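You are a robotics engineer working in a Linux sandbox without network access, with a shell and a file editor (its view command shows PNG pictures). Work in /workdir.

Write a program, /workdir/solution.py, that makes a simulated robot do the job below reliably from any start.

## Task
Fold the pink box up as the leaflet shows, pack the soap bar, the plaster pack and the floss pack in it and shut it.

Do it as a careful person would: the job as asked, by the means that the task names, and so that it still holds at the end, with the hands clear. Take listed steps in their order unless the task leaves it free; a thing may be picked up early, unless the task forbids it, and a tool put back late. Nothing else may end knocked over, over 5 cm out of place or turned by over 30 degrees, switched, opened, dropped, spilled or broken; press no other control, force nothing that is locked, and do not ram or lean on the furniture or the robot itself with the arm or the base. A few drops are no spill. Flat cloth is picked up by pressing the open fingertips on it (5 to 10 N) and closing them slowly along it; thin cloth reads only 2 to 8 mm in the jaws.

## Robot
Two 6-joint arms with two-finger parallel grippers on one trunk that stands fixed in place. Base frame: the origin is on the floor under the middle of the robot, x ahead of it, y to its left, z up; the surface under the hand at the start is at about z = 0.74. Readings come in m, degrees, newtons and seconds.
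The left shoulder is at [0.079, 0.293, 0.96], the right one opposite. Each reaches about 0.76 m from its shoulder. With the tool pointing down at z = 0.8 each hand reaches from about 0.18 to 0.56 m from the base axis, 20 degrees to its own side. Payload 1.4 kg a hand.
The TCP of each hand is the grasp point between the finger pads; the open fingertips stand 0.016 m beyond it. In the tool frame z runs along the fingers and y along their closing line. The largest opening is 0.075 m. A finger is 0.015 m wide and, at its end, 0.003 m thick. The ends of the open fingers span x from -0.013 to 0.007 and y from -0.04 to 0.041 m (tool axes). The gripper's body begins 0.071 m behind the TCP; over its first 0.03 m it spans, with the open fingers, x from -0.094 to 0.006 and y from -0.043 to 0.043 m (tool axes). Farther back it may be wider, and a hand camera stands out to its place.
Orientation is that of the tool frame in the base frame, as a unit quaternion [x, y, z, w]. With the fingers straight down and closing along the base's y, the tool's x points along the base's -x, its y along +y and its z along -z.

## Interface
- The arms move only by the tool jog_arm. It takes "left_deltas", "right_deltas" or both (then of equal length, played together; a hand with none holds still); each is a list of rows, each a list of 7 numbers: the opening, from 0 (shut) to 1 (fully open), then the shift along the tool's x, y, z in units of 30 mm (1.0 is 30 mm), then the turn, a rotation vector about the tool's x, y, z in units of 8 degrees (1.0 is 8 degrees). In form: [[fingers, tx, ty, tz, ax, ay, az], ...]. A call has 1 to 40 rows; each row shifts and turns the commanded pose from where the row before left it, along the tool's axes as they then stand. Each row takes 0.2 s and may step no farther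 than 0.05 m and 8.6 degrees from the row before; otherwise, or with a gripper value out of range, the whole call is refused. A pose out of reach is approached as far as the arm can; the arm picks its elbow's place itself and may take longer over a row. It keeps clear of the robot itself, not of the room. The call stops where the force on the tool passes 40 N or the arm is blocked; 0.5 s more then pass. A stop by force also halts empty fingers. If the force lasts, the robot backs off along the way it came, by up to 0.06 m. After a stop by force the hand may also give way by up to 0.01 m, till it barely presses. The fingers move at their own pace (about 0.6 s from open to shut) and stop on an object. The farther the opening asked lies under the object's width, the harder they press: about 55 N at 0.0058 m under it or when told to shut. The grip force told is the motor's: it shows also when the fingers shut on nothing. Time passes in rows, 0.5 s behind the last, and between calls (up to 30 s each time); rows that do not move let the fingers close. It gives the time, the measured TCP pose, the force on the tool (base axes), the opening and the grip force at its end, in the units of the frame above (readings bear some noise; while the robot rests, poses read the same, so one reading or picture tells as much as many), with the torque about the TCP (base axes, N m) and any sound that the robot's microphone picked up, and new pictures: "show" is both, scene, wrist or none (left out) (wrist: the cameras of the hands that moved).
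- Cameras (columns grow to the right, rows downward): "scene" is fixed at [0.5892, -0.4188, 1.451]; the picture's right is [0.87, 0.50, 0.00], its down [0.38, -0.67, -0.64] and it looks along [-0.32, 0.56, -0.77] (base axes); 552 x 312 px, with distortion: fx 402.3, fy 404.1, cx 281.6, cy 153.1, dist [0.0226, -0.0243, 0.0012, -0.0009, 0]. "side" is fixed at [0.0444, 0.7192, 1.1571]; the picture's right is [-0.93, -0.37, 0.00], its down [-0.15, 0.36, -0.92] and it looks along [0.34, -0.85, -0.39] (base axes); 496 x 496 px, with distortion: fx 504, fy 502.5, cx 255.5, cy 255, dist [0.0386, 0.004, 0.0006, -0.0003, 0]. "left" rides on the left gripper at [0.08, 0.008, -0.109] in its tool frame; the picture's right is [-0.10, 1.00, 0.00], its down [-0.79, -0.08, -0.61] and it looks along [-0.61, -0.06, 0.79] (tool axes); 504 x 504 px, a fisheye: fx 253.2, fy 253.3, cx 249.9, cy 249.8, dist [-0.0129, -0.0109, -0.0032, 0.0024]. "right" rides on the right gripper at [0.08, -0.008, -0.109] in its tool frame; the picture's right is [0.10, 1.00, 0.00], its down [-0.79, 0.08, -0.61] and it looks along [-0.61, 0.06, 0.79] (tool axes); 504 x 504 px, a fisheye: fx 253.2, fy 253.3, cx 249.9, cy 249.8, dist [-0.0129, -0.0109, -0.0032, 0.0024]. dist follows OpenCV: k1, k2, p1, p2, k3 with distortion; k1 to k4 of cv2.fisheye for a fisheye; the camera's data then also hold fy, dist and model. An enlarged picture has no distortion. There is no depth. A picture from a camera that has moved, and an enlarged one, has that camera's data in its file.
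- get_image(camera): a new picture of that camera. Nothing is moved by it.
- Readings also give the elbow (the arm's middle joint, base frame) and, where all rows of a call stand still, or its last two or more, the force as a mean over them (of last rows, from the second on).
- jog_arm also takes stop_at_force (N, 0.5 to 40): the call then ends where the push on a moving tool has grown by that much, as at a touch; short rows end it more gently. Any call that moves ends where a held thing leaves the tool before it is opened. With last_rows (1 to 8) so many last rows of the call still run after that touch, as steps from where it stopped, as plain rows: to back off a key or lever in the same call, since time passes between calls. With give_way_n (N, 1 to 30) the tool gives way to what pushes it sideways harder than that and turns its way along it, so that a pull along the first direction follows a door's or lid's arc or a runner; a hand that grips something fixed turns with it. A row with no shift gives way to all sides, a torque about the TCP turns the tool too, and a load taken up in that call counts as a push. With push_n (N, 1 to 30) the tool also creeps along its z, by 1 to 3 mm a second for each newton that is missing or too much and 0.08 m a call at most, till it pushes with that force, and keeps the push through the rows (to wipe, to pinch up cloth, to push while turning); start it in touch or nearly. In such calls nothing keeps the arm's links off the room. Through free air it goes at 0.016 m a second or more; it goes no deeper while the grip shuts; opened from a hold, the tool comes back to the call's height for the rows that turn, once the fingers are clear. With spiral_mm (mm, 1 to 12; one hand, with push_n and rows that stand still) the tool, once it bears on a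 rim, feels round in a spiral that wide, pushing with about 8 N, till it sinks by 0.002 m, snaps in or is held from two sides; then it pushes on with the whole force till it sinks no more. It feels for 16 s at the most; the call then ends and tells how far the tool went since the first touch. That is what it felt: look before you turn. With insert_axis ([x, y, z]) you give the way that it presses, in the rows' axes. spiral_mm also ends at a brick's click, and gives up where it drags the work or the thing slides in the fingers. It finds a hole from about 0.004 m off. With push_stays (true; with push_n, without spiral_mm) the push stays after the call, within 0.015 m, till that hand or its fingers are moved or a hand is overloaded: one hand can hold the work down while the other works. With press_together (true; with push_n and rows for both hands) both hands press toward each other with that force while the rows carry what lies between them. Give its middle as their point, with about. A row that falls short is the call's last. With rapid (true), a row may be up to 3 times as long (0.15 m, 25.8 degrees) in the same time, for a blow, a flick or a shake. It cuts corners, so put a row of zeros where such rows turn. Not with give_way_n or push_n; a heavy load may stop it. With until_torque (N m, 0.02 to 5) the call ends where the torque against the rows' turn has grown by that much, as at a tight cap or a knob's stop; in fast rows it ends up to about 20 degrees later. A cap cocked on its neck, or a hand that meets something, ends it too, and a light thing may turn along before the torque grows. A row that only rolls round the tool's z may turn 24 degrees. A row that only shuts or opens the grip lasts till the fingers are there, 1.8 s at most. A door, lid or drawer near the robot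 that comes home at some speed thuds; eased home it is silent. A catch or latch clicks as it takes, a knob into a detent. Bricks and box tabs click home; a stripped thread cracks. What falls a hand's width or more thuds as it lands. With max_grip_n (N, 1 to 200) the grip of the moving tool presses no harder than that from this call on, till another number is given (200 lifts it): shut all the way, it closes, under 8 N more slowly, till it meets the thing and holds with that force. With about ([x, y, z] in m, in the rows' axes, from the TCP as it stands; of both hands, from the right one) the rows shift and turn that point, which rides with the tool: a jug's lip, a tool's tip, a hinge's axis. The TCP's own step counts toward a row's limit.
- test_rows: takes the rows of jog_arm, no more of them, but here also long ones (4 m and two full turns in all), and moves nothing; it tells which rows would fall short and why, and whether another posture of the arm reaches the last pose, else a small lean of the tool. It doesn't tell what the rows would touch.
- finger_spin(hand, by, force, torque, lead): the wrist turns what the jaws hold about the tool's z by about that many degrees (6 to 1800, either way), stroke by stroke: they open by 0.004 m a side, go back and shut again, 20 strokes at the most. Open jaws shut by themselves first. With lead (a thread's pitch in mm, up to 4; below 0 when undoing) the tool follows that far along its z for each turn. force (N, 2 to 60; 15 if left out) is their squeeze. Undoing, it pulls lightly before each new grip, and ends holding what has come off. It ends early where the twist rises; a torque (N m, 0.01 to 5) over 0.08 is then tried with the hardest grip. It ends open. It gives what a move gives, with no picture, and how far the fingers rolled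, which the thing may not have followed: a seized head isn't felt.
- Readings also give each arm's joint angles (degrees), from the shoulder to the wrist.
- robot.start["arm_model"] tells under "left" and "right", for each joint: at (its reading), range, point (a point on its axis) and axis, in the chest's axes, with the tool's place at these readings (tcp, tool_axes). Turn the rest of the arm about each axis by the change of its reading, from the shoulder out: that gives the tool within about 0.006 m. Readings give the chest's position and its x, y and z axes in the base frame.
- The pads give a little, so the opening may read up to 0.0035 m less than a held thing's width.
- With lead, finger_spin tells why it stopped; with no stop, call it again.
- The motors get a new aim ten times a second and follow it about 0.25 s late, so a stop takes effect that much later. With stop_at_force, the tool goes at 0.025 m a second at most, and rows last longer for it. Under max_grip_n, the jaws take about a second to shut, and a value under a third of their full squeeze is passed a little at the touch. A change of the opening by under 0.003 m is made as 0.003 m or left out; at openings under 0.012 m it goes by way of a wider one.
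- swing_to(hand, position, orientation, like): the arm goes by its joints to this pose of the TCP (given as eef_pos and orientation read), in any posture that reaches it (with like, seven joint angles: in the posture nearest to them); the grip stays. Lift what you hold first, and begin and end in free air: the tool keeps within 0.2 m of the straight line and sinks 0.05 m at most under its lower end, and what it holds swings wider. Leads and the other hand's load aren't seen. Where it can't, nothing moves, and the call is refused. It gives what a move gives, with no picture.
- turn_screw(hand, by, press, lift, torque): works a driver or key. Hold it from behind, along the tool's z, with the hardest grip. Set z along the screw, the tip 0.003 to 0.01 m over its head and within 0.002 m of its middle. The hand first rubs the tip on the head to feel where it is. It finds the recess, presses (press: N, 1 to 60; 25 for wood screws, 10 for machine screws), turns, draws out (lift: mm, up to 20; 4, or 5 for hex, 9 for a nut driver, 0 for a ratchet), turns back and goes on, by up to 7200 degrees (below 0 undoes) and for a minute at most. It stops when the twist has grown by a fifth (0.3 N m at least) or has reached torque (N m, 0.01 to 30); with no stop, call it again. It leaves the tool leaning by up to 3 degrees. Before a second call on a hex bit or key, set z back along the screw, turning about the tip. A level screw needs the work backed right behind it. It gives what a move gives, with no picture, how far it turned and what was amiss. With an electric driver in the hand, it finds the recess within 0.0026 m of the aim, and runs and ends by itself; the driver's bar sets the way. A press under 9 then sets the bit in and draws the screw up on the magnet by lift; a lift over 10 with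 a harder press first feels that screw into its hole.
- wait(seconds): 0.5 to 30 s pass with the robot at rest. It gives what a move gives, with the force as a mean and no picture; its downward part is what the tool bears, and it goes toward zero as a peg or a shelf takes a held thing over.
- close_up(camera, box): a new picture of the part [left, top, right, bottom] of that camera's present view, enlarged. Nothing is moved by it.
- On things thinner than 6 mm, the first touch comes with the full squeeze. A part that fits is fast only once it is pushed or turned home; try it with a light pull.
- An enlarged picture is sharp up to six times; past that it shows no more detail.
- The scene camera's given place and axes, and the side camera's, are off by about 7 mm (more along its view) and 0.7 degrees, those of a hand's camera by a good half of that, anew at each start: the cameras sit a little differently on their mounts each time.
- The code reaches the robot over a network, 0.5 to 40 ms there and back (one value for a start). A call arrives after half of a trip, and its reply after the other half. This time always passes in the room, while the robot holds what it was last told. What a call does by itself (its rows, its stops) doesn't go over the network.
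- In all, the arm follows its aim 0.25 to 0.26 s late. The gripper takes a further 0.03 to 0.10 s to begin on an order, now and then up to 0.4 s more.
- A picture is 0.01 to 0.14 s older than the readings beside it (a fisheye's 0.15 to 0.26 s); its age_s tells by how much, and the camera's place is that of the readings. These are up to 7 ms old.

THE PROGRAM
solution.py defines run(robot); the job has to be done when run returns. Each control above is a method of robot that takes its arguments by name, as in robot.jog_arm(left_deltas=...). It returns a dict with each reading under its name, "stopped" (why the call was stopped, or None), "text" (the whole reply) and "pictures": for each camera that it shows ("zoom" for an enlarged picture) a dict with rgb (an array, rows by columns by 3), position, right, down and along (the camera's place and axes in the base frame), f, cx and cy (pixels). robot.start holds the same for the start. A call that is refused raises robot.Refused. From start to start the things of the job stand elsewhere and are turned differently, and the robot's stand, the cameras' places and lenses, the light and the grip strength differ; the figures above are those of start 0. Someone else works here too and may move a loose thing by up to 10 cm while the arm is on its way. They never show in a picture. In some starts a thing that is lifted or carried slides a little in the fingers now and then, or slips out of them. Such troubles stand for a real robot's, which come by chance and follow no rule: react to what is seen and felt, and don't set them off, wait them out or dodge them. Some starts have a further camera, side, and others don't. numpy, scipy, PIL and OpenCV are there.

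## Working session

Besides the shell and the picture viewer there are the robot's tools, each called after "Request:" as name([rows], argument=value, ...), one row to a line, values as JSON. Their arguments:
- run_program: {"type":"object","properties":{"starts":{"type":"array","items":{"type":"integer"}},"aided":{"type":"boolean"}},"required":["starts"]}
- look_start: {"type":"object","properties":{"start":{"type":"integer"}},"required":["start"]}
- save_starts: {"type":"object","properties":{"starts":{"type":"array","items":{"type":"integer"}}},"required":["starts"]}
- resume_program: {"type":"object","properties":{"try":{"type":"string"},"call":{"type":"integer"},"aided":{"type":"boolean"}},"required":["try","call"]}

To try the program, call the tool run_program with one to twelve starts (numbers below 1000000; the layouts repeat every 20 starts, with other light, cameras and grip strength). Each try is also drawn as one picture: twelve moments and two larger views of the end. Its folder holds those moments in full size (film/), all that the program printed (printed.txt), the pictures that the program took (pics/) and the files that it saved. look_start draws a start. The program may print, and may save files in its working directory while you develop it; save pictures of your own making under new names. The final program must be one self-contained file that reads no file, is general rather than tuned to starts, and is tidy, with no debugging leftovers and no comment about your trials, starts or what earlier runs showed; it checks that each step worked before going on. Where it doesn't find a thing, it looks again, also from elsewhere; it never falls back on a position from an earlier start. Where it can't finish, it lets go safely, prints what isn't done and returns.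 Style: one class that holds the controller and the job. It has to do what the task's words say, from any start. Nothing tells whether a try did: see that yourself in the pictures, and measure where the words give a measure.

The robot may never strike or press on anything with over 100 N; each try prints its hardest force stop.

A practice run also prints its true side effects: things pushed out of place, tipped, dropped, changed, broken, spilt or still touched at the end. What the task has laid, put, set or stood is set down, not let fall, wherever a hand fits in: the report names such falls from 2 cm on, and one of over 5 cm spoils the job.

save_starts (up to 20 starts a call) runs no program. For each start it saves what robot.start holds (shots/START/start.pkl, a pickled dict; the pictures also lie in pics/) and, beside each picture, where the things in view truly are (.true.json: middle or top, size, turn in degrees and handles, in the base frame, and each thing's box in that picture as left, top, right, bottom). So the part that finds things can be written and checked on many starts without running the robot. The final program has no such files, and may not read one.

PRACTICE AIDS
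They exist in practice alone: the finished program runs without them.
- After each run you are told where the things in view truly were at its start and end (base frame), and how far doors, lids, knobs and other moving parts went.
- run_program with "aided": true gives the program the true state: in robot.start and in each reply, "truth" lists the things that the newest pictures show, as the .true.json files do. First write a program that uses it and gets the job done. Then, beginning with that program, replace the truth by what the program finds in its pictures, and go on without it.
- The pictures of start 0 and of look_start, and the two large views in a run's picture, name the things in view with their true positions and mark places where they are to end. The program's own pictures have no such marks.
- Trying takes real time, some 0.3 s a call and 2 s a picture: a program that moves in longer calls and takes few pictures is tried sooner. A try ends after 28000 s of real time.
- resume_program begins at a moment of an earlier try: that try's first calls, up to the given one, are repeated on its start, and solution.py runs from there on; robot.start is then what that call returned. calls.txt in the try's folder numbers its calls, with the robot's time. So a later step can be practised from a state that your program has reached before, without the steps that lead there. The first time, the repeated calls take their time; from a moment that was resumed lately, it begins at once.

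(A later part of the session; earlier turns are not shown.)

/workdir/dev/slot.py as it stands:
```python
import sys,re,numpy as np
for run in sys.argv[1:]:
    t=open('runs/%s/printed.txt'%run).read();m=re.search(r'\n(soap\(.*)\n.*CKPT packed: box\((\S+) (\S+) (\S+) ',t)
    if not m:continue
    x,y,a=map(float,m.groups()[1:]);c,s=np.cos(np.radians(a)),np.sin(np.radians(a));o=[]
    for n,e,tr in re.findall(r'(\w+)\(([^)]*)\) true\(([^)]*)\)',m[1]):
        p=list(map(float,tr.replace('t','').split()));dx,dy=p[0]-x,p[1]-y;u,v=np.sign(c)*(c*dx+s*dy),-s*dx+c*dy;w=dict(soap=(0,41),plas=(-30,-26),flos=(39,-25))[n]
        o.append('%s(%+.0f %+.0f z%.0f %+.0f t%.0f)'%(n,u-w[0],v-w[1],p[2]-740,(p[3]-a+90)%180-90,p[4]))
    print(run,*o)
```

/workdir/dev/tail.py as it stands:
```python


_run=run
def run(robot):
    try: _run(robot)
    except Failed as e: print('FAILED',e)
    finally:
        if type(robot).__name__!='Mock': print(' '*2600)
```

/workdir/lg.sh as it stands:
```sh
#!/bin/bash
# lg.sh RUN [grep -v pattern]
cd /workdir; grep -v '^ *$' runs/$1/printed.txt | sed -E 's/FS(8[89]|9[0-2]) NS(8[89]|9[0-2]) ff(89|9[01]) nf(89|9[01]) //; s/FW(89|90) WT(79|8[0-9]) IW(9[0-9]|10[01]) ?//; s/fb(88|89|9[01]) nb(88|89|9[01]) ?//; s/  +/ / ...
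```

```bash
cd /workdir; for r in 24 26 28 29 32 35 36 38; do echo "== $r"; W=170 ./lg.sh 067_start$r | grep -vE '^ look|^ sight|^ shift|^ drag|CKPT|creased|shifted|^soap|click|DONE|^Mishap'; done; python3 dev/slot.py 067_start{24,26,28,29,32,34,35,36,38}
```

```text
== 24
180.8 #106 let_go: R[-109.8 -59.1 16.4] w29.5 g0 F[-2 -1 0] box(449 -29 4.0 t0) NS21 stopped in row 4 (right hand): the held thing left the tool; the commanded pose is no
309.1 #188 let_go: R[100.7 -55.3 15.8] w15.3 g0 F[1 2 0] box(371 -33 -1.0 t0) FS17 NS79 nf-1 nb-1 stopped in row 5 (right hand): the held thing left the tool; the command
617.1 #396 roll_front: R[-57.5 -67.1 12.6] w37.2 g6 F[1 1 -1] box(398 -32 -1.0 t0) FS85 NS92 ff90 nf93 fb96 nb94 FW90 WT16 IW122 stopped in row 6 (right hand): the held t
619.6 #398 roll_front: R[-53.2 -73. 21.2] w26.5 g5 F[-1 -2 1] box(404 -34 0.0 t2) FS87 NS92 ff90 nf92 fb96 nb94 FW90 WT30 IW124 stopped in row 1 (right hand): the held th
623.3 #401 let_go: L[-75.9 37. 28.5] w2.2 g40 F[0 0 0] box(403 -32 0.0 t1) FS87 NS92 ff90 nf90 fb96 nb94 FW90 WT46 IW123 BW1 stopped in row 1 (right hand): the held thing
631.5 #407 insist: R[-55.3 -77.6 26.4] w8.5 g50 F[1 0 0] box(401 -27 0.0 t3) fb96 nb94 FW90 WT63 IW117 BW1 stopped in row 9 (right hand): the held thing left the tool; th
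642.4 #413 jaws: R[-55.1 -73.6 24.8] w9.8 g2 F[1 2 1] box(405 -25 -1.0 t0) fb95 nb93 FW90 WT64 IW115 stopped in row 1 (right hand): the held thing left the tool; the comm
643.5 #414 insist: R[-55.4 -73. 25. ] w9.9 g3 F[0 0 0] box(404 -24 0.0 t0) fb95 nb93 FW90 WT62 IW116 stopped in row 2 (right hand): the held thing left the tool; the comm
1262.6 #754 MISHAP Failed ['pack', 'pack_good', 'grasp', 'move', 'move', 'move_both', 'command_for']: box(396 -41 -1.0 t0) fb95 nb93 BW41 fw93 nw92 FL59
 find_box #770 err[2.1 2.5 0. ] 0.8 fb-3 fw-3
== 26
141.7 #86 pinch_lift: R[112.2 -53.7 16. ] w39.8 g0 F[1 2 -1] box(291 82 24.0 t0) FS12 stopped in row 3 (right hand): the arm was blocked (hand on something outside); the 
176.6 #108 pinch_lift: R[110.7 -52.9 17.5] w39.8 g0 F[-1 -2 0] box(295 84 24.0 t0) FS20 stopped in row 3 (right hand): the arm was blocked (hand on something outside); th
368.0 #234 pinch_lift: R[-105.4 -56.5 17.2] w52.3 g0 F[1 0 0] box(385 -40 8.0 t0) FS78 NS16 fb-1 stopped in row 3 (right hand): the force on the tool passed its limit at 
635.5 #403 let_go: R[12. -160.6 27.8] w25.0 g7 F[-2 -1 2] box(346 -35 4.0 t0) FS79 NS80 ff96 nf94 fb94 nb92 WT11 IW49 stopped in row 3 (right hand): the held thing left t
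701.4 #454 roll_front: R[-60.9 -64.2 23.1] w36.7 g0 F[2 0 3] box(350 -28 4.0 t0) FS85 NS92 ff91 nf94 fb94 nb92 FW90 WT21 IW118 stopped in row 7 (right hand): the held thi
702.3 #455 roll_front: R[-58.8 -67.3 23.6] w29.6 g6 F[-2 -2 0] box(351 -27 4.0 t0) FS86 NS92 ff90 nf94 fb94 nb92 FW90 WT22 IW123 stopped in row 2 (right hand): the held t
704.4 #457 roll_front: R[-55.8 -71. 26.3] w20.7 g2 F[-1 -1 1] box(354 -26 5.0 t0) FS87 NS92 ff90 nf91 fb94 nb92 FW90 WT34 IW123 stopped in row 2 (right hand): the held th
706.1 #458 roll_front: R[-56.7 -74.6 27.3] w15.2 g2 F[0 1 1] box(354 -27 4.0 t0) FS87 NS92 ff90 nf90 fb94 nb92 FW90 WT46 IW121 stopped in row 2 (right hand): the held thi
712.4 #463 insist: R[-57.3 -74. 30. ] w15.2 g3 F[0 0 0] box(354 -27 4.0 t1) fb94 nb92 FW90 WT46 IW121 stopped in row 6 (right hand): the held thing left the tool; the com
716.1 #465 jaws: R[-58. -74.5 28.7] w8.2 g49 F[0 0 0] box(355 -25 4.0 t1) fb94 nb92 FW91 WT57 IW122 BW-1 stopped in row 1 (right hand): the held thing left the tool; the 
826.0 #534 let_go: L[-0.8 301.8 20. ] w25.7 g6 F[1 0 2] box(354 -119 4.0 t0) fb94 nb91 FL53 stopped in row 3 (left hand): the held thing left the tool; the commanded pose
1323.6 #858 MISHAP Failed ['pack', 'pack_good']: box(348 -41 0.0 t0) fb94 nb91 BW41 fw92 nw93 FL59
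 find_box #874 err[-6.6 -1.2 0. ] 0.0 nb-4 FW+4 WT+2
== 28
143.8 #89 let_go: R[-101.6 -55.2 18.3] w29.2 g0 F[0 0 0] box(389 68 -6.0 t0) NS18 stopped in row 4 (right hand): the held thing left the tool; the commanded pose is now t
288.4 #182 let_go: R[99.4 -56.5 14.7] w15.8 g0 F[1 -1 0] box(367 -29 0.0 t0) FS15 NS79 nf-1 nb-1 stopped in row 5 (right hand): the held thing left the tool; the commande
567.7 #368 roll_front: R[-56.5 -67.9 19.8] w30.7 g1 F[0 0 2] box(371 -26 -2.0 t0) FS86 NS92 ff90 nf92 fb96 nb94 FW90 WT24 IW123 stopped in row 2 (right hand): the held th
569.3 #369 roll_front: R[-54.3 -72. 23.9] w25.0 g5 F[-1 1 0] box(373 -29 -2.0 t1) FS86 NS92 ff90 nf92 fb96 nb94 FW90 WT26 IW126 stopped in row 3 (right hand): the held th
570.6 #370 roll_front: R[-53.8 -73.9 24.9] w21.8 g2 F[-1 1 2] box(374 -29 -2.0 t1) FS87 NS92 ff90 nf91 fb96 nb94 FW90 WT34 IW124 stopped in row 2 (right hand): the held t
571.6 #371 roll_front: R[-54.5 -76.1 26.8] w15.1 g3 F[2 1 0] box(373 -29 -2.0 t1) FS87 NS92 ff90 nf90 fb96 nb94 FW90 WT46 IW122 stopped in row 1 (right hand): the held th
577.7 #376 insist: R[-56.5 -76. 28.6] w15.1 g3 F[0 1 -1] box(372 -28 -2.0 t1) fb96 nb94 FW90 WT46 IW122 stopped in row 7 (right hand): the held thing left the tool; the c
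579.2 #377 insist: R[-55.4 -75.7 27.4] w15.1 g3 F[1 0 0] box(372 -28 -2.0 t1) fb96 nb94 FW90 WT46 IW122 stopped in row 4 (right hand): the held thing left the tool; the c
581.6 #378 insist: R[-55.4 -76.1 28.1] w15.1 g3 F[0 0 1] box(373 -28 -2.0 t1) fb96 nb94 FW90 WT46 IW122 stopped in row 7 (right hand): the held thing left the tool; the c
583.1 #379 insist: R[-54.2 -75.6 26.5] w15.1 g3 F[0 1 0] box(374 -27 -2.0 t1) fb96 nb94 FW90 WT46 IW122 stopped in row 4 (right hand): the held thing left the tool; the c
586.7 #381 jaws: R[-53.3 -76.2 24.8] w8.2 g53 F[0 -1 -1] box(376 -25 -2.0 t0) fb96 nb94 FW91 WT57 IW122 stopped in row 1 (right hand): the held thing left the tool; the c
== 29
143.2 #89 let_go: R[-109.6 -57.3 17.9] w15.6 g0 F[1 1 0] box(409 -50 0.0 t0) NS16 stopped in row 4 (right hand): the held thing left the tool; the commanded pose is now t
261.0 #166 pinch_lift: R[104.8 -56.1 17. ] w55.0 g0 F[1 1 0] box(366 -38 -1.0 t0) FS12 NS79 nf-1 nb-1 stopped in row 3 (right hand): the force on the tool passed its limi
300.6 #190 let_go: R[100.6 -52.8 16.1] w31.0 g0 F[0 -1 0] box(360 -36 -1.0 t0) FS19 NS79 nf-1 nb-1 stopped in row 5 (right hand): the held thing left the tool; the comman
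572.7 #370 roll_front: R[-59.4 -65.5 12.7] w36.0 g3 F[0 0 -1] box(370 -34 -2.0 t0) FS86 NS92 ff90 nf94 fb94 nb93 FW90 WT21 IW121 stopped in row 8 (right hand): the held t
575.5 #372 roll_front: R[-55.9 -73.6 24.6] w25.7 g5 F[1 0 -1] box(374 -38 -2.0 t3) FS87 NS92 ff90 nf92 fb94 nb93 FW90 WT29 IW126 BW3 stopped in row 1 (right hand): the he
578.8 #375 let_go: L[-73.9 37.5 25.6] w2.4 g32 F[0 0 0] box(376 -36 -2.0 t3) FS87 NS92 ff90 nf90 fb94 nb93 FW90 WT48 IW123 BW3 stopped in row 1 (right hand): the held thi
== 32
141.2 #89 let_go: R[109.7 -52.5 24. ] w29.6 g11 F[1 1 2] box(300 -39 -3.0 t0) FS45 stopped in row 4 (right hand): the held thing left the tool; the commanded pose is now 
319.8 #204 let_go: R[-105.1 -52.2 23.1] w33.0 g10 F[1 1 4] box(362 -43 3.0 t0) FS79 NS46 ff-1 fb-1 stopped in row 4 (right hand): the held thing left the tool; the comman
584.4 #374 let_go: R[12.2 -159.3 21.6] w35.4 g6 F[0 0 3] box(348 -35 1.0 t0) FS80 NS80 ff94 nf93 fb93 nb90 WT8 IW45 stopped in row 3 (right hand): the held thing left the
650.0 #426 roll_front: R[-58.9 -67.4 24. ] w31.3 g2 F[1 0 0] box(354 -33 1.0 t0) FS86 NS92 ff90 nf93 fb93 nb90 FW90 WT26 IW119 stopped in row 1 (right hand): the held thi
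651.9 #428 roll_front: R[-55.7 -72.7 25.5] w20.1 g10 F[-1 -1 -1] box(356 -32 2.0 t0) FS87 NS92 ff90 nf92 fb93 nb90 FW90 WT32 IW126 stopped in row 1 (right hand): the held
653.1 #429 roll_front: R[-55.5 -75.5 25.9] w15.3 g3 F[0 0 1] box(357 -32 2.0 t0) FS87 NS92 ff90 nf90 fb93 nb90 FW90 WT45 IW122 stopped in row 2 (right hand): the held thi
660.6 #436 insist: R[-56.3 -76. 27.4] w8.2 g44 F[0 1 -1] box(357 -30 1.0 t1) fb93 nb90 FW91 WT57 IW122 stopped in row 1 (right hand): the held thing left the tool; the co
== 35
144.3 #87 let_go: R[-107. -54.2 21.8] w30.5 g0 F[2 1 -1] box(431 -80 4.0 t0) NS17 stopped in row 3 (right hand): the held thing left the tool; the commanded pose is now t
275.9 #168 let_go: R[104.9 -52.1 23.9] w28.7 g0 F[0 0 -2] box(373 -22 1.0 t0) FS18 NS79 nf-1 nb-1 stopped in row 6 (right hand): the held thing left the tool; the command
631.1 #404 roll_front: R[-58.3 -69. 22.7] w32.2 g2 F[1 1 -1] box(404 -20 1.0 t0) FS86 NS92 ff90 nf93 fb94 nb91 FW90 WT21 IW124 stopped in row 1 (right hand): the held thi
633.3 #406 roll_front: R[-56.3 -72. 26.5] w19.3 g6 F[0 0 -1] box(407 -18 2.0 t0) FS87 NS92 ff90 nf91 fb94 nb91 FW90 WT34 IW125 stopped in row 1 (right hand): the held thi
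634.5 #407 roll_front: R[-55.6 -75.4 26.5] w15.5 g3 F[-2 -1 2] box(407 -18 1.0 t0) FS87 NS92 ff90 nf90 fb94 nb91 FW90 WT44 IW122 stopped in row 2 (right hand): the held t
636.4 #409 jaws: L[-76.6 42.1 24. ] w36.2 g0 F[-1 0 1] box(407 -19 1.0 t0) FS87 NS87 ff90 nf90 fb94 nb91 FW90 WT36 IW121 stopped in row 1 (right hand): the held thing lef
642.9 #414 insist: R[-58.2 -74.7 28.5] w9.6 g8 F[1 1 -1] box(405 -15 1.0 t0) fb94 nb91 FW90 WT56 IW121 stopped in row 4 (right hand): the held thing left the tool; the co
643.8 #415 insist: R[-57.5 -74.4 27.2] w8.2 g58 F[1 0 -1] box(406 -14 1.0 t1) fb94 nb91 FW91 WT58 IW122 BW-1 stopped in row 1 (right hand): the held thing left the tool; 
1022.4 #646 press_on: R[-2.8 187.4 7.4] w0.0 g39 F[-1 0 0] box(408 -83 -6.0 t0) fb94 nb91 fw92 nw23 FL63 stopped in row 18 (right hand): the arm was blocked; the commande
== 36
142.6 #88 pinch_lift: R[114.9 -54.8 20.1] w38.8 g0 F[0 0 0] box(358 19 19.0 t0) FS15 stopped in row 3 (right hand): the arm was blocked (hand on something outside); the c
284.8 #180 let_go: R[-106.1 -54. 17.2] w14.8 g0 F[1 0 1] box(361 -29 -1.0 t0) FS79 NS18 ff-1 fb-1 stopped in row 4 (right hand): the held thing left the tool; the command
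556.6 #358 roll_front: R[-59.9 -72.3 23.7] w25.1 g4 F[0 0 0] box(369 -31 -1.0 t0) FS86 NS92 ff90 nf92 fb96 nb94 FW90 WT27 IW125 stopped in row 1 (right hand): the held th
558.8 #360 roll_front: R[-53.4 -75.5 25.4] w15.6 g3 F[1 1 0] box(374 -29 0.0 t0) FS87 NS92 ff90 nf90 fb96 nb94 FW90 WT46 IW121 stopped in row 1 (right hand): the held thi
== 38
147.5 #91 let_go: R[110. -55. 20.9] w30.1 g0 F[-2 -2 1] box(354 39 6.0 t0) FS20 stopped in row 6 (right hand): the held thing left the tool; the commanded pose is now the
270.0 #170 let_go: R[-107. -55.7 17.3] w20.8 g0 F[0 0 0] box(375 -26 1.0 t0) FS79 NS20 ff-1 fb-1 stopped in row 4 (right hand): the held thing left the tool; the commande
548.4 #354 roll_front: R[-57.6 -63.4 5.8] w37.8 g4 F[0 0 -1] box(383 -25 2.0 t0) FS85 NS92 ff90 nf94 fb94 nb94 FW90 WT24 IW117 stopped in row 2 (right hand): the held thi
551.1 #355 roll_front: R[-53.5 -74.7 23. ] w29.8 g3 F[0 0 -1] box(390 -33 2.0 t4) FS86 NS91 ff90 nf92 fb94 nb94 FW90 WT24 IW126 BW2 stopped in row 5 (right hand): the hel
553.0 #357 roll_front: R[-54. -75.2 26.3] w21.4 g3 F[2 -1 0] box(390 -30 2.0 t4) FS87 NS92 ff90 nf90 fb94 nb94 FW90 WT41 IW122 BW2 stopped in row 1 (right hand): the held
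554.3 #358 roll_front: R[-52.1 -77.6 24.9] w16.4 g2 F[3 1 0] box(391 -28 2.0 t4) fb94 nb94 FW90 WT47 IW122 BW4 stopped in row 2 (right hand): the held thing left the tool
562.2 #364 jaws: R[-53. -75.6 26. ] w8.4 g50 F[0 -1 0] box(390 -22 2.0 t4) fb94 nb94 FW91 WT57 IW122 stopped in row 1 (right hand): the held thing left the tool; the comm
573.4 #370 jaws: R[-54.2 -72.7 24.5] w8.7 g18 F[0 -1 -1] box(392 -18 2.0 t1) fb94 nb93 FW90 WT61 IW118 BW-1 stopped in row 1 (right hand): the held thing left the tool; t
574.6 #371 insist: R[-54.6 -72.7 24.9] w10.5 g5 F[0 0 0] box(392 -20 2.0 t0) fb94 nb93 FW90 WT55 IW121 stopped in row 2 (right hand): the held thing left the tool; the co
575.7 #372 insist: R[-54.1 -74.3 24.9] w13.0 g1 F[-1 0 1] box(392 -21 3.0 t0) fb94 nb93 FW90 WT54 IW118 stopped in row 2 (right hand): the held thing left the tool; the c
576.8 #373 insist: R[-54.9 -74. 24.7] w10.2 g8 F[0 0 0] box(392 -20 3.0 t0) fb94 nb93 FW90 WT55 IW122 stopped in row 2 (right hand): the held thing left the tool; the com
067_start24 soap(-8 +5 z13 +0 t0) plas(-9 -3 z12 +0 t0) flos(-3 -1 z12 -88 t0)
067_start26 soap(-5 +5 z13 +0 t0) plas(-6 +2 z12 +0 t0) flos(-2 -2 z12 +1 t0)
067_start28 soap(-6 +3 z13 +1 t0) plas(-4 +2 z12 +1 t0) flos(+1 -3 z12 +1 t0)
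067_start29 soap(-5 +5 z13 -1 t0) plas(-7 +4 z12 +0 t0) flos(+0 -2 z12 -89 t0)
067_start32 soap(-6 +5 z13 -1 t0) plas(-7 +0 z12 +0 t0) flos(-1 -4 z12 +1 t0)
067_start34 soap(-2 +2 z13 +1 t0) plas(-3 -2 z12 +3 t0) flos(-1 -2 z12 +0 t0)
067_start35 soap(-5 +3 z13 -1 t0) plas(-7 -3 z12 +1 t0) flos(-4 -3 z12 +1 t0)
067_start36 soap(-4 +2 z13 +1 t0) plas(-4 -4 z12 +0 t0) flos(-2 -4 z12 +1 t0)
067_start38 soap(-4 +2 z13 +0 t0) plas(-8 -1 z12 +1 t0) flos(-5 -4 z12 +0 t0)
```

```bash
cd /workdir && W=200 ./lg.sh 067_start25 | sed -n '/CKPT cal/,$p' | head -40; echo; W=200 ./lg.sh 067_start34 | sed -n '/CKPT lid/,$p' | grep -v '^ sight'
```

```text
 79.8 #56 CKPT cal: box(329 -15 7.0 t0) 
 look #59 right pinch_lift: m[5] err[-5.4 1.7 0. ] 0.5 hand[0.6 1. 0.4]
 look #71 right start_fold: m[2] err[-5.5 2.7 0. ] 1.1 hand[0.2 0.4 0.2]
 look #74 right pinch_lift: m[5] err[-5.3 2.5 0. ] 1.1 hand[0.3 0.6 0.3]
 look #90 right start_fold: m[3] err[-4.7 2.8 0. ] 0.4 hand[-0.1 0.3 0.5]
 look #93 right pinch_lift: m[5] err[-5.1 2.9 0. ] 0.6 hand[0.4 0.2 0.4]
 look #110 right start_fold: m[3] err[-4. 2.9 0. ] 0.9 hand[0.7 0.2 0.2]
 look #113 right pinch_lift: m[5] err[-4.3 3. 0. ] 0.9 hand[0.5 0.3 -0. ]
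197.6 #120 pinch_lift: R[102.1 -56.1 11.2] w57.8 g0 F[0 -1 0] box(332 -13 7.0 t0) FS14 stopped in row 4 (right hand): the force on the tool passed its limit at 40 N (the readings are from after the st
 look #128 right start_fold: m[3] err[-4.3 2.2 0. ] 1.0 hand[0.6 -0.2 0.3]
 look #131 right pinch_lift: m[5] err[-5.1 2.5 0. ] 1.1 hand[0.6 -0.4 0.1]
 look #147 right start_fold: m[4] err[-2.7 1.7 0. ] -0.0 hand[0.7 0.2 -0.1]
 look #150 right pinch_lift: m[4] err[-2.9 1.9 0. ] -0.0 hand[0.3 0.3 0.1]
 look #164 right start_fold: m[4] err[-5.3 2.7 0. ] 0.4 hand[-1.1 0.1 -0.6]
268.9 #164 MISHAP Failed ['fold_sides', 'crease', 'crease', 'start_fold']: box(338 -18 8.0 t0) FS11
Mishap: the far side does not come off the table.
 find_box #182 err[-4.9 3.3 0. ] 0.5
 look #185 right pinch_lift: m[4] err[-3.5 2.4 0. ] 0.5 hand[-0.1 0.3 0.3]
 look #199 right start_fold: m[3] err[-4.6 2.7 0. ] 0.9 hand[-0.8 0.3 -0.5]
 look #202 right pinch_lift: m[4] err[-3. 3.2 0. ] 0.8 hand[-0.3 0.9 -0.1]
 look #220 right start_fold: m[4] err[-2.7 2.9 0. ] 0.3 hand[0.3 0.3 0.1]
 look #223 left press_on: m[2] err[-3.9 2.6 0. ] 0.4 hand[1. 0.2 0. ]
 look #228 right overfold: m[3] err[-4.4 2.5 0. ] 0.5 hand[0. 0.5 0.3]
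 look #243 right fold_sides: m[3] err[-3.5 2.1 0. ] 0.4 hand[0. -0. 0.1]
401.7 #244 MISHAP Failed ['fold_sides', 'crease', 'crease']: box(349 -23 10.0 t0) FS20
Mishap: the far side does not stay up.
 find_box #260 err[-3.8 3.2 0. ] 0.4
 look #263 left press_on: m[2] err[-4.8 2.5 0. ] 0.4 hand[-0.1 0.3 -0.5]
 look #268 right overfold: m[4] err[-3.9 2.5 0. ] 0.5 hand[-0.2 0.7 0.5]
 look #283 right fold_sides: m[3] err[-3.4 2.5 0. ] 0.4 hand[0.1 0. 0.1]
468.8 #284 MISHAP Failed ['fold_sides', 'crease', 'crease']: box(349 -23 10.0 t0) FS20
Mishap: the far side does not stay up.
 find_box #300 err[-3.6 3. 0. ] 0.4
 look #303 left press_on: m[2] err[-4.7 1.9 0. ] 0.3 hand[0.1 0.1 -0.4]
 look #308 right overfold: m[4] err[-3.6 2.1 0. ] 0.5 hand[0.1 0.3 0.2]
 look #323 right fold_sides: m[3] err[-3.6 2.5 0. ] 0.5 hand[0. 0.1 0.1]
535.9 #324 MISHAP Failed ['fold_sides', 'crease', 'crease']: box(349 -23 10.0 t0) FS20
Mishap: the far side does not stay up.
NOT DONE sides

1150.7 #733 CKPT lid: box(350 -73 -8.0 t0) fb94 nb92 fw92 nw92 FL60
 shift to [340. -40. 0.]
 look #737 right grip_wall: m[2] err[-4.5 -2.6 0. ] -0.6 WT+2 hand[-0.5 1.2 -0.4]
 look #749 right make_room: m[2] err[-4.4 -3.5 0. ] -0.5 WT+2 hand[-0.4 -0.5 -0.9]
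1170.7 #749 shifted: box(347 -39 0.0 t0) fb94 nb92 fw92 nw92 FL60
 shift to [340. -40. 0.]
 look #753 right grip_wall: m[5] err[-3.9 -3.9 0. ] -0.5 WT+2 hand[-0.3 -0.3 -1. ]
 look #763 right make_room: m[3] err[-3.6 -4.2 0. ] -0.6 FW+2 WT+2 hand[-0.2 -0.5 -0.4]
1189.8 #763 shifted: box(347 -38 0.0 t0) fb94 nb92 fw92 nw92 FL60
 look #767 right press_on: m[0] err[-4.6 -4.9 0. ] -0.6 FW+2 WT+2 hand[0.4 -0.3 0.4]
 look #772 left grip_wall: m[16] err[-6. -5. 0.] -0.5 FW+2 WT+2 hand[-1.6 -2.3 0.2]
 look #792 right raise_back: m[9] err[-5.2 -3. 0. ] -0.4 FW+3 WT+2 LID+2 hand[0.1 -0. 0. ]
1252.7 #792 CKPT back: box(348 -37 0.0 t0) fb94 nb92 BW41 fw92 nw92 FL60
 look #806 left put_in: m[220, 132] err[13.8 25. 0. ] -14.4 FW+3 WT+2 BW+2 LID+3 fw-7 hand[0. 0. 0.]
1277.3 #806 MISHAP Failed ['pack', 'pack_good', 'put_in', 'look', 'look']: box(241 -129 -1.0 t1) fb94 nb92 BW38 fw99 nw93 FL61
Mishap: the box is not where it was.
 find_box #823 err[-5.9 -5.7 0. ] -0.4 FW+3 WT+2 fw-7 FL-3
 look #836 right put_in: m[5] err[-5.3 -2.4 0. ] -0.3 FW+3 WT+2 hand[0.3 -0.5 -0. ]
1329.7 #838 put_in: R[-32.8 -26. 12.6] w45.6 g12 F[1 0 1] box(241 -129 -1.0 t0) fb94 nb92 BW38 fw92 nw92 FL60 right hand out of reach, approached as far as the arm can: row 5 (row 5: the arm would mee
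 look #855 right put_in: m[68, 60] err[-5. -3. 0.] -0.2 FW+3 WT+2 hand[0.1 -0.6 0. ]
 look #874 left put_in: m[97, 114] err[-4.9 -2.8 0. ] -0.1 FW+3 WT+2 hand[0.1 0. -0.3]
1387.1 #878 put_in: L[-1. 43.5 11.7] w50.1 g12 F[0 0 -1] box(241 -129 -1.0 t0) fb94 nb92 BW38 fw92 nw92 FL60 left hand out of reach, approached as far as the arm can: row 6 (row 6: the arm would meet 
soap(239 -87 -1) true(240 -86 753 0 t0) plas(202 -157 -1) true(208 -156 752 -178 t0) flos(273 -157 -5) true(279 -157 752 179 t0)
1391.2 #882 CKPT packed: box(241 -129 -1.0 t0) fb94 nb92 BW38 fw92 nw92 FL60
1401.3 #886 hold_ridge: R[-1.1 -104.8 93. ] w0.0 g40 F[0 0 0] box(241 -129 -1.0 t0) fb94 nb92 BW38 fw92 nw92 FL60 right hand out of reach, approached as far as the arm can: row 14 (row 14: the arm wou
1401.3 #886 MISHAP Failed ['shut', 'lower_lid', 'hold_ridge', 'travel']: box(241 -129 -1.0 t0) fb94 nb92 BW38 fw92 nw92 FL60 right hand out of reach, approached as far as the arm can: row 14 (row 14: 
Mishap: the right arm was stopped on its way.
1404.8 #890 let_go: R[-1.1 -104.7 93. ] w0.0 g41 F[0 0 0] box(241 -129 -1.0 t0) fb94 nb92 BW38 fw92 nw92 FL60 right hand out of reach, approached as far as the arm can: row 1 (row 1: the arm would mee
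1406.5 #892 let_go: R[-1.4 -104.4 92.8] w15.0 g0 F[0 0 0] box(241 -129 -1.0 t0) fb94 nb92 BW38 fw92 nw92 FL60 right hand out of reach, approached as far as the arm can: row 1 (row 1: the arm would mee
1408.8 #894 park: R[-2.7 -103.9 156.6] w15.0 g0 F[2 -1 -1] box(241 -129 -1.0 t0) fb94 nb92 BW38 fw92 nw92 FL60 right hand out of reach, approached as far as the arm can: row 2 (row 2: the arm would me
Mishap: it found no way there; nothing moved.
1412.4 #899 let_go: R[-2.6 -103.8 156.8] w15.0 g0 F[1 0 -1] box(241 -129 -1.0 t0) fb94 nb92 BW38 fw92 nw92 FL60 right hand out of reach, approached as far as the arm can: row 1 (row 1: the arm would m
1414.1 #901 let_go: R[-2.6 -103.7 156.7] w30.0 g0 F[1 0 0] box(241 -129 -1.0 t0) fb94 nb92 BW38 fw92 nw92 FL60 right hand out of reach, approached as far as the arm can: row 1 (row 1: the arm would me
1416.2 #903 park: R[-2.6 -103.7 156.8] w30.0 g0 F[0 0 0] box(241 -129 -1.0 t0) fb94 nb92 BW38 fw92 nw92 FL60 right hand out of reach, approached as far as the arm can: row 1 (row 1: the arm would meet
Mishap: it found no way there; nothing moved.
1419.8 #908 let_go: R[-2.6 -103.7 156.7] w30.0 g0 F[-1 0 -1] box(241 -129 -1.0 t0) fb94 nb92 BW38 fw92 nw92 FL60 right hand out of reach, approached as far as the arm can: row 1 (row 1: the arm would 
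1421.4 #910 let_go: R[-2.8 -103.9 156.9] w44.9 g0 F[0 0 0] box(241 -129 -1.0 t0) fb94 nb92 BW38 fw92 nw92 FL60 right hand out of reach, approached as far as the arm can: row 1 (row 1: the arm would me
1423.4 #912 park: R[-2.8 -103.9 157. ] w44.9 g0 F[-1 0 0] box(241 -129 -1.0 t0) fb94 nb92 BW38 fw92 nw92 FL60 right hand out of reach, approached as far as the arm can: row 1 (row 1: the arm would mee
Mishap: it found no way there; nothing moved.
1426.9 #917 let_go: R[-2.8 -103.9 157. ] w44.9 g0 F[0 0 0] box(241 -129 -1.0 t0) fb94 nb92 BW38 fw92 nw92 FL60 right hand out of reach, approached as far as the arm can: row 1 (row 1: the arm would me
1428.6 #919 let_go: R[-2.8 -103.8 156.9] w60.1 g0 F[0 0 0] box(241 -129 -1.0 t0) fb94 nb92 BW38 fw92 nw92 FL60 right hand out of reach, approached as far as the arm can: row 1 (row 1: the arm would me
1430.7 #921 park: R[-2.8 -103.8 156.9] w60.1 g0 F[0 1 -1] box(241 -129 -1.0 t0) fb94 nb92 BW38 fw92 nw92 FL60 right hand out of reach, approached as far as the arm can: row 1 (row 1: the arm would mee
Mishap: it found no way there; nothing moved.
NOT DONE end
```

```bash
cd /workdir && ls && wc -l src/*.py && ls runs | tail -15 && cat mk.sh
```

```text
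cal1.pkl
cal1.py
cal2.py
dev
geo0.py
handfit.py
l2.sh
last.sh
lg.sh
mk.sh
mk20.sh
mock.py
mont.py
near.sh
pics
rect.py
runs
shots
showtrue.py
solution.py
src
src_049
src_051
src_055
src_058
src_064
src_067
src_old
start0
tips.py
tips2.py
tri.py
  405 src/00_head.py
  307 src/10_arm.py
  201 src/20_see.py
  230 src/25_find.py
  328 src/30_fold.py
  131 src/40_lid.py
  129 src/45_pack.py
   58 src/50_job.py
 1789 total
064_start2
064_start3
064_start7
065_start2
066_start2
067_start24
067_start25
067_start26
067_start28
067_start29
067_start32
067_start34
067_start35
067_start36
067_start38
#!/bin/bash
cd /workdir
if [ -n "$1" ]; then cat src/*.py dev/harness.py "$@" dev/tail.py > solution.py; else cat src/*.py > solution.py; fi
python3 -c "import solution"
```

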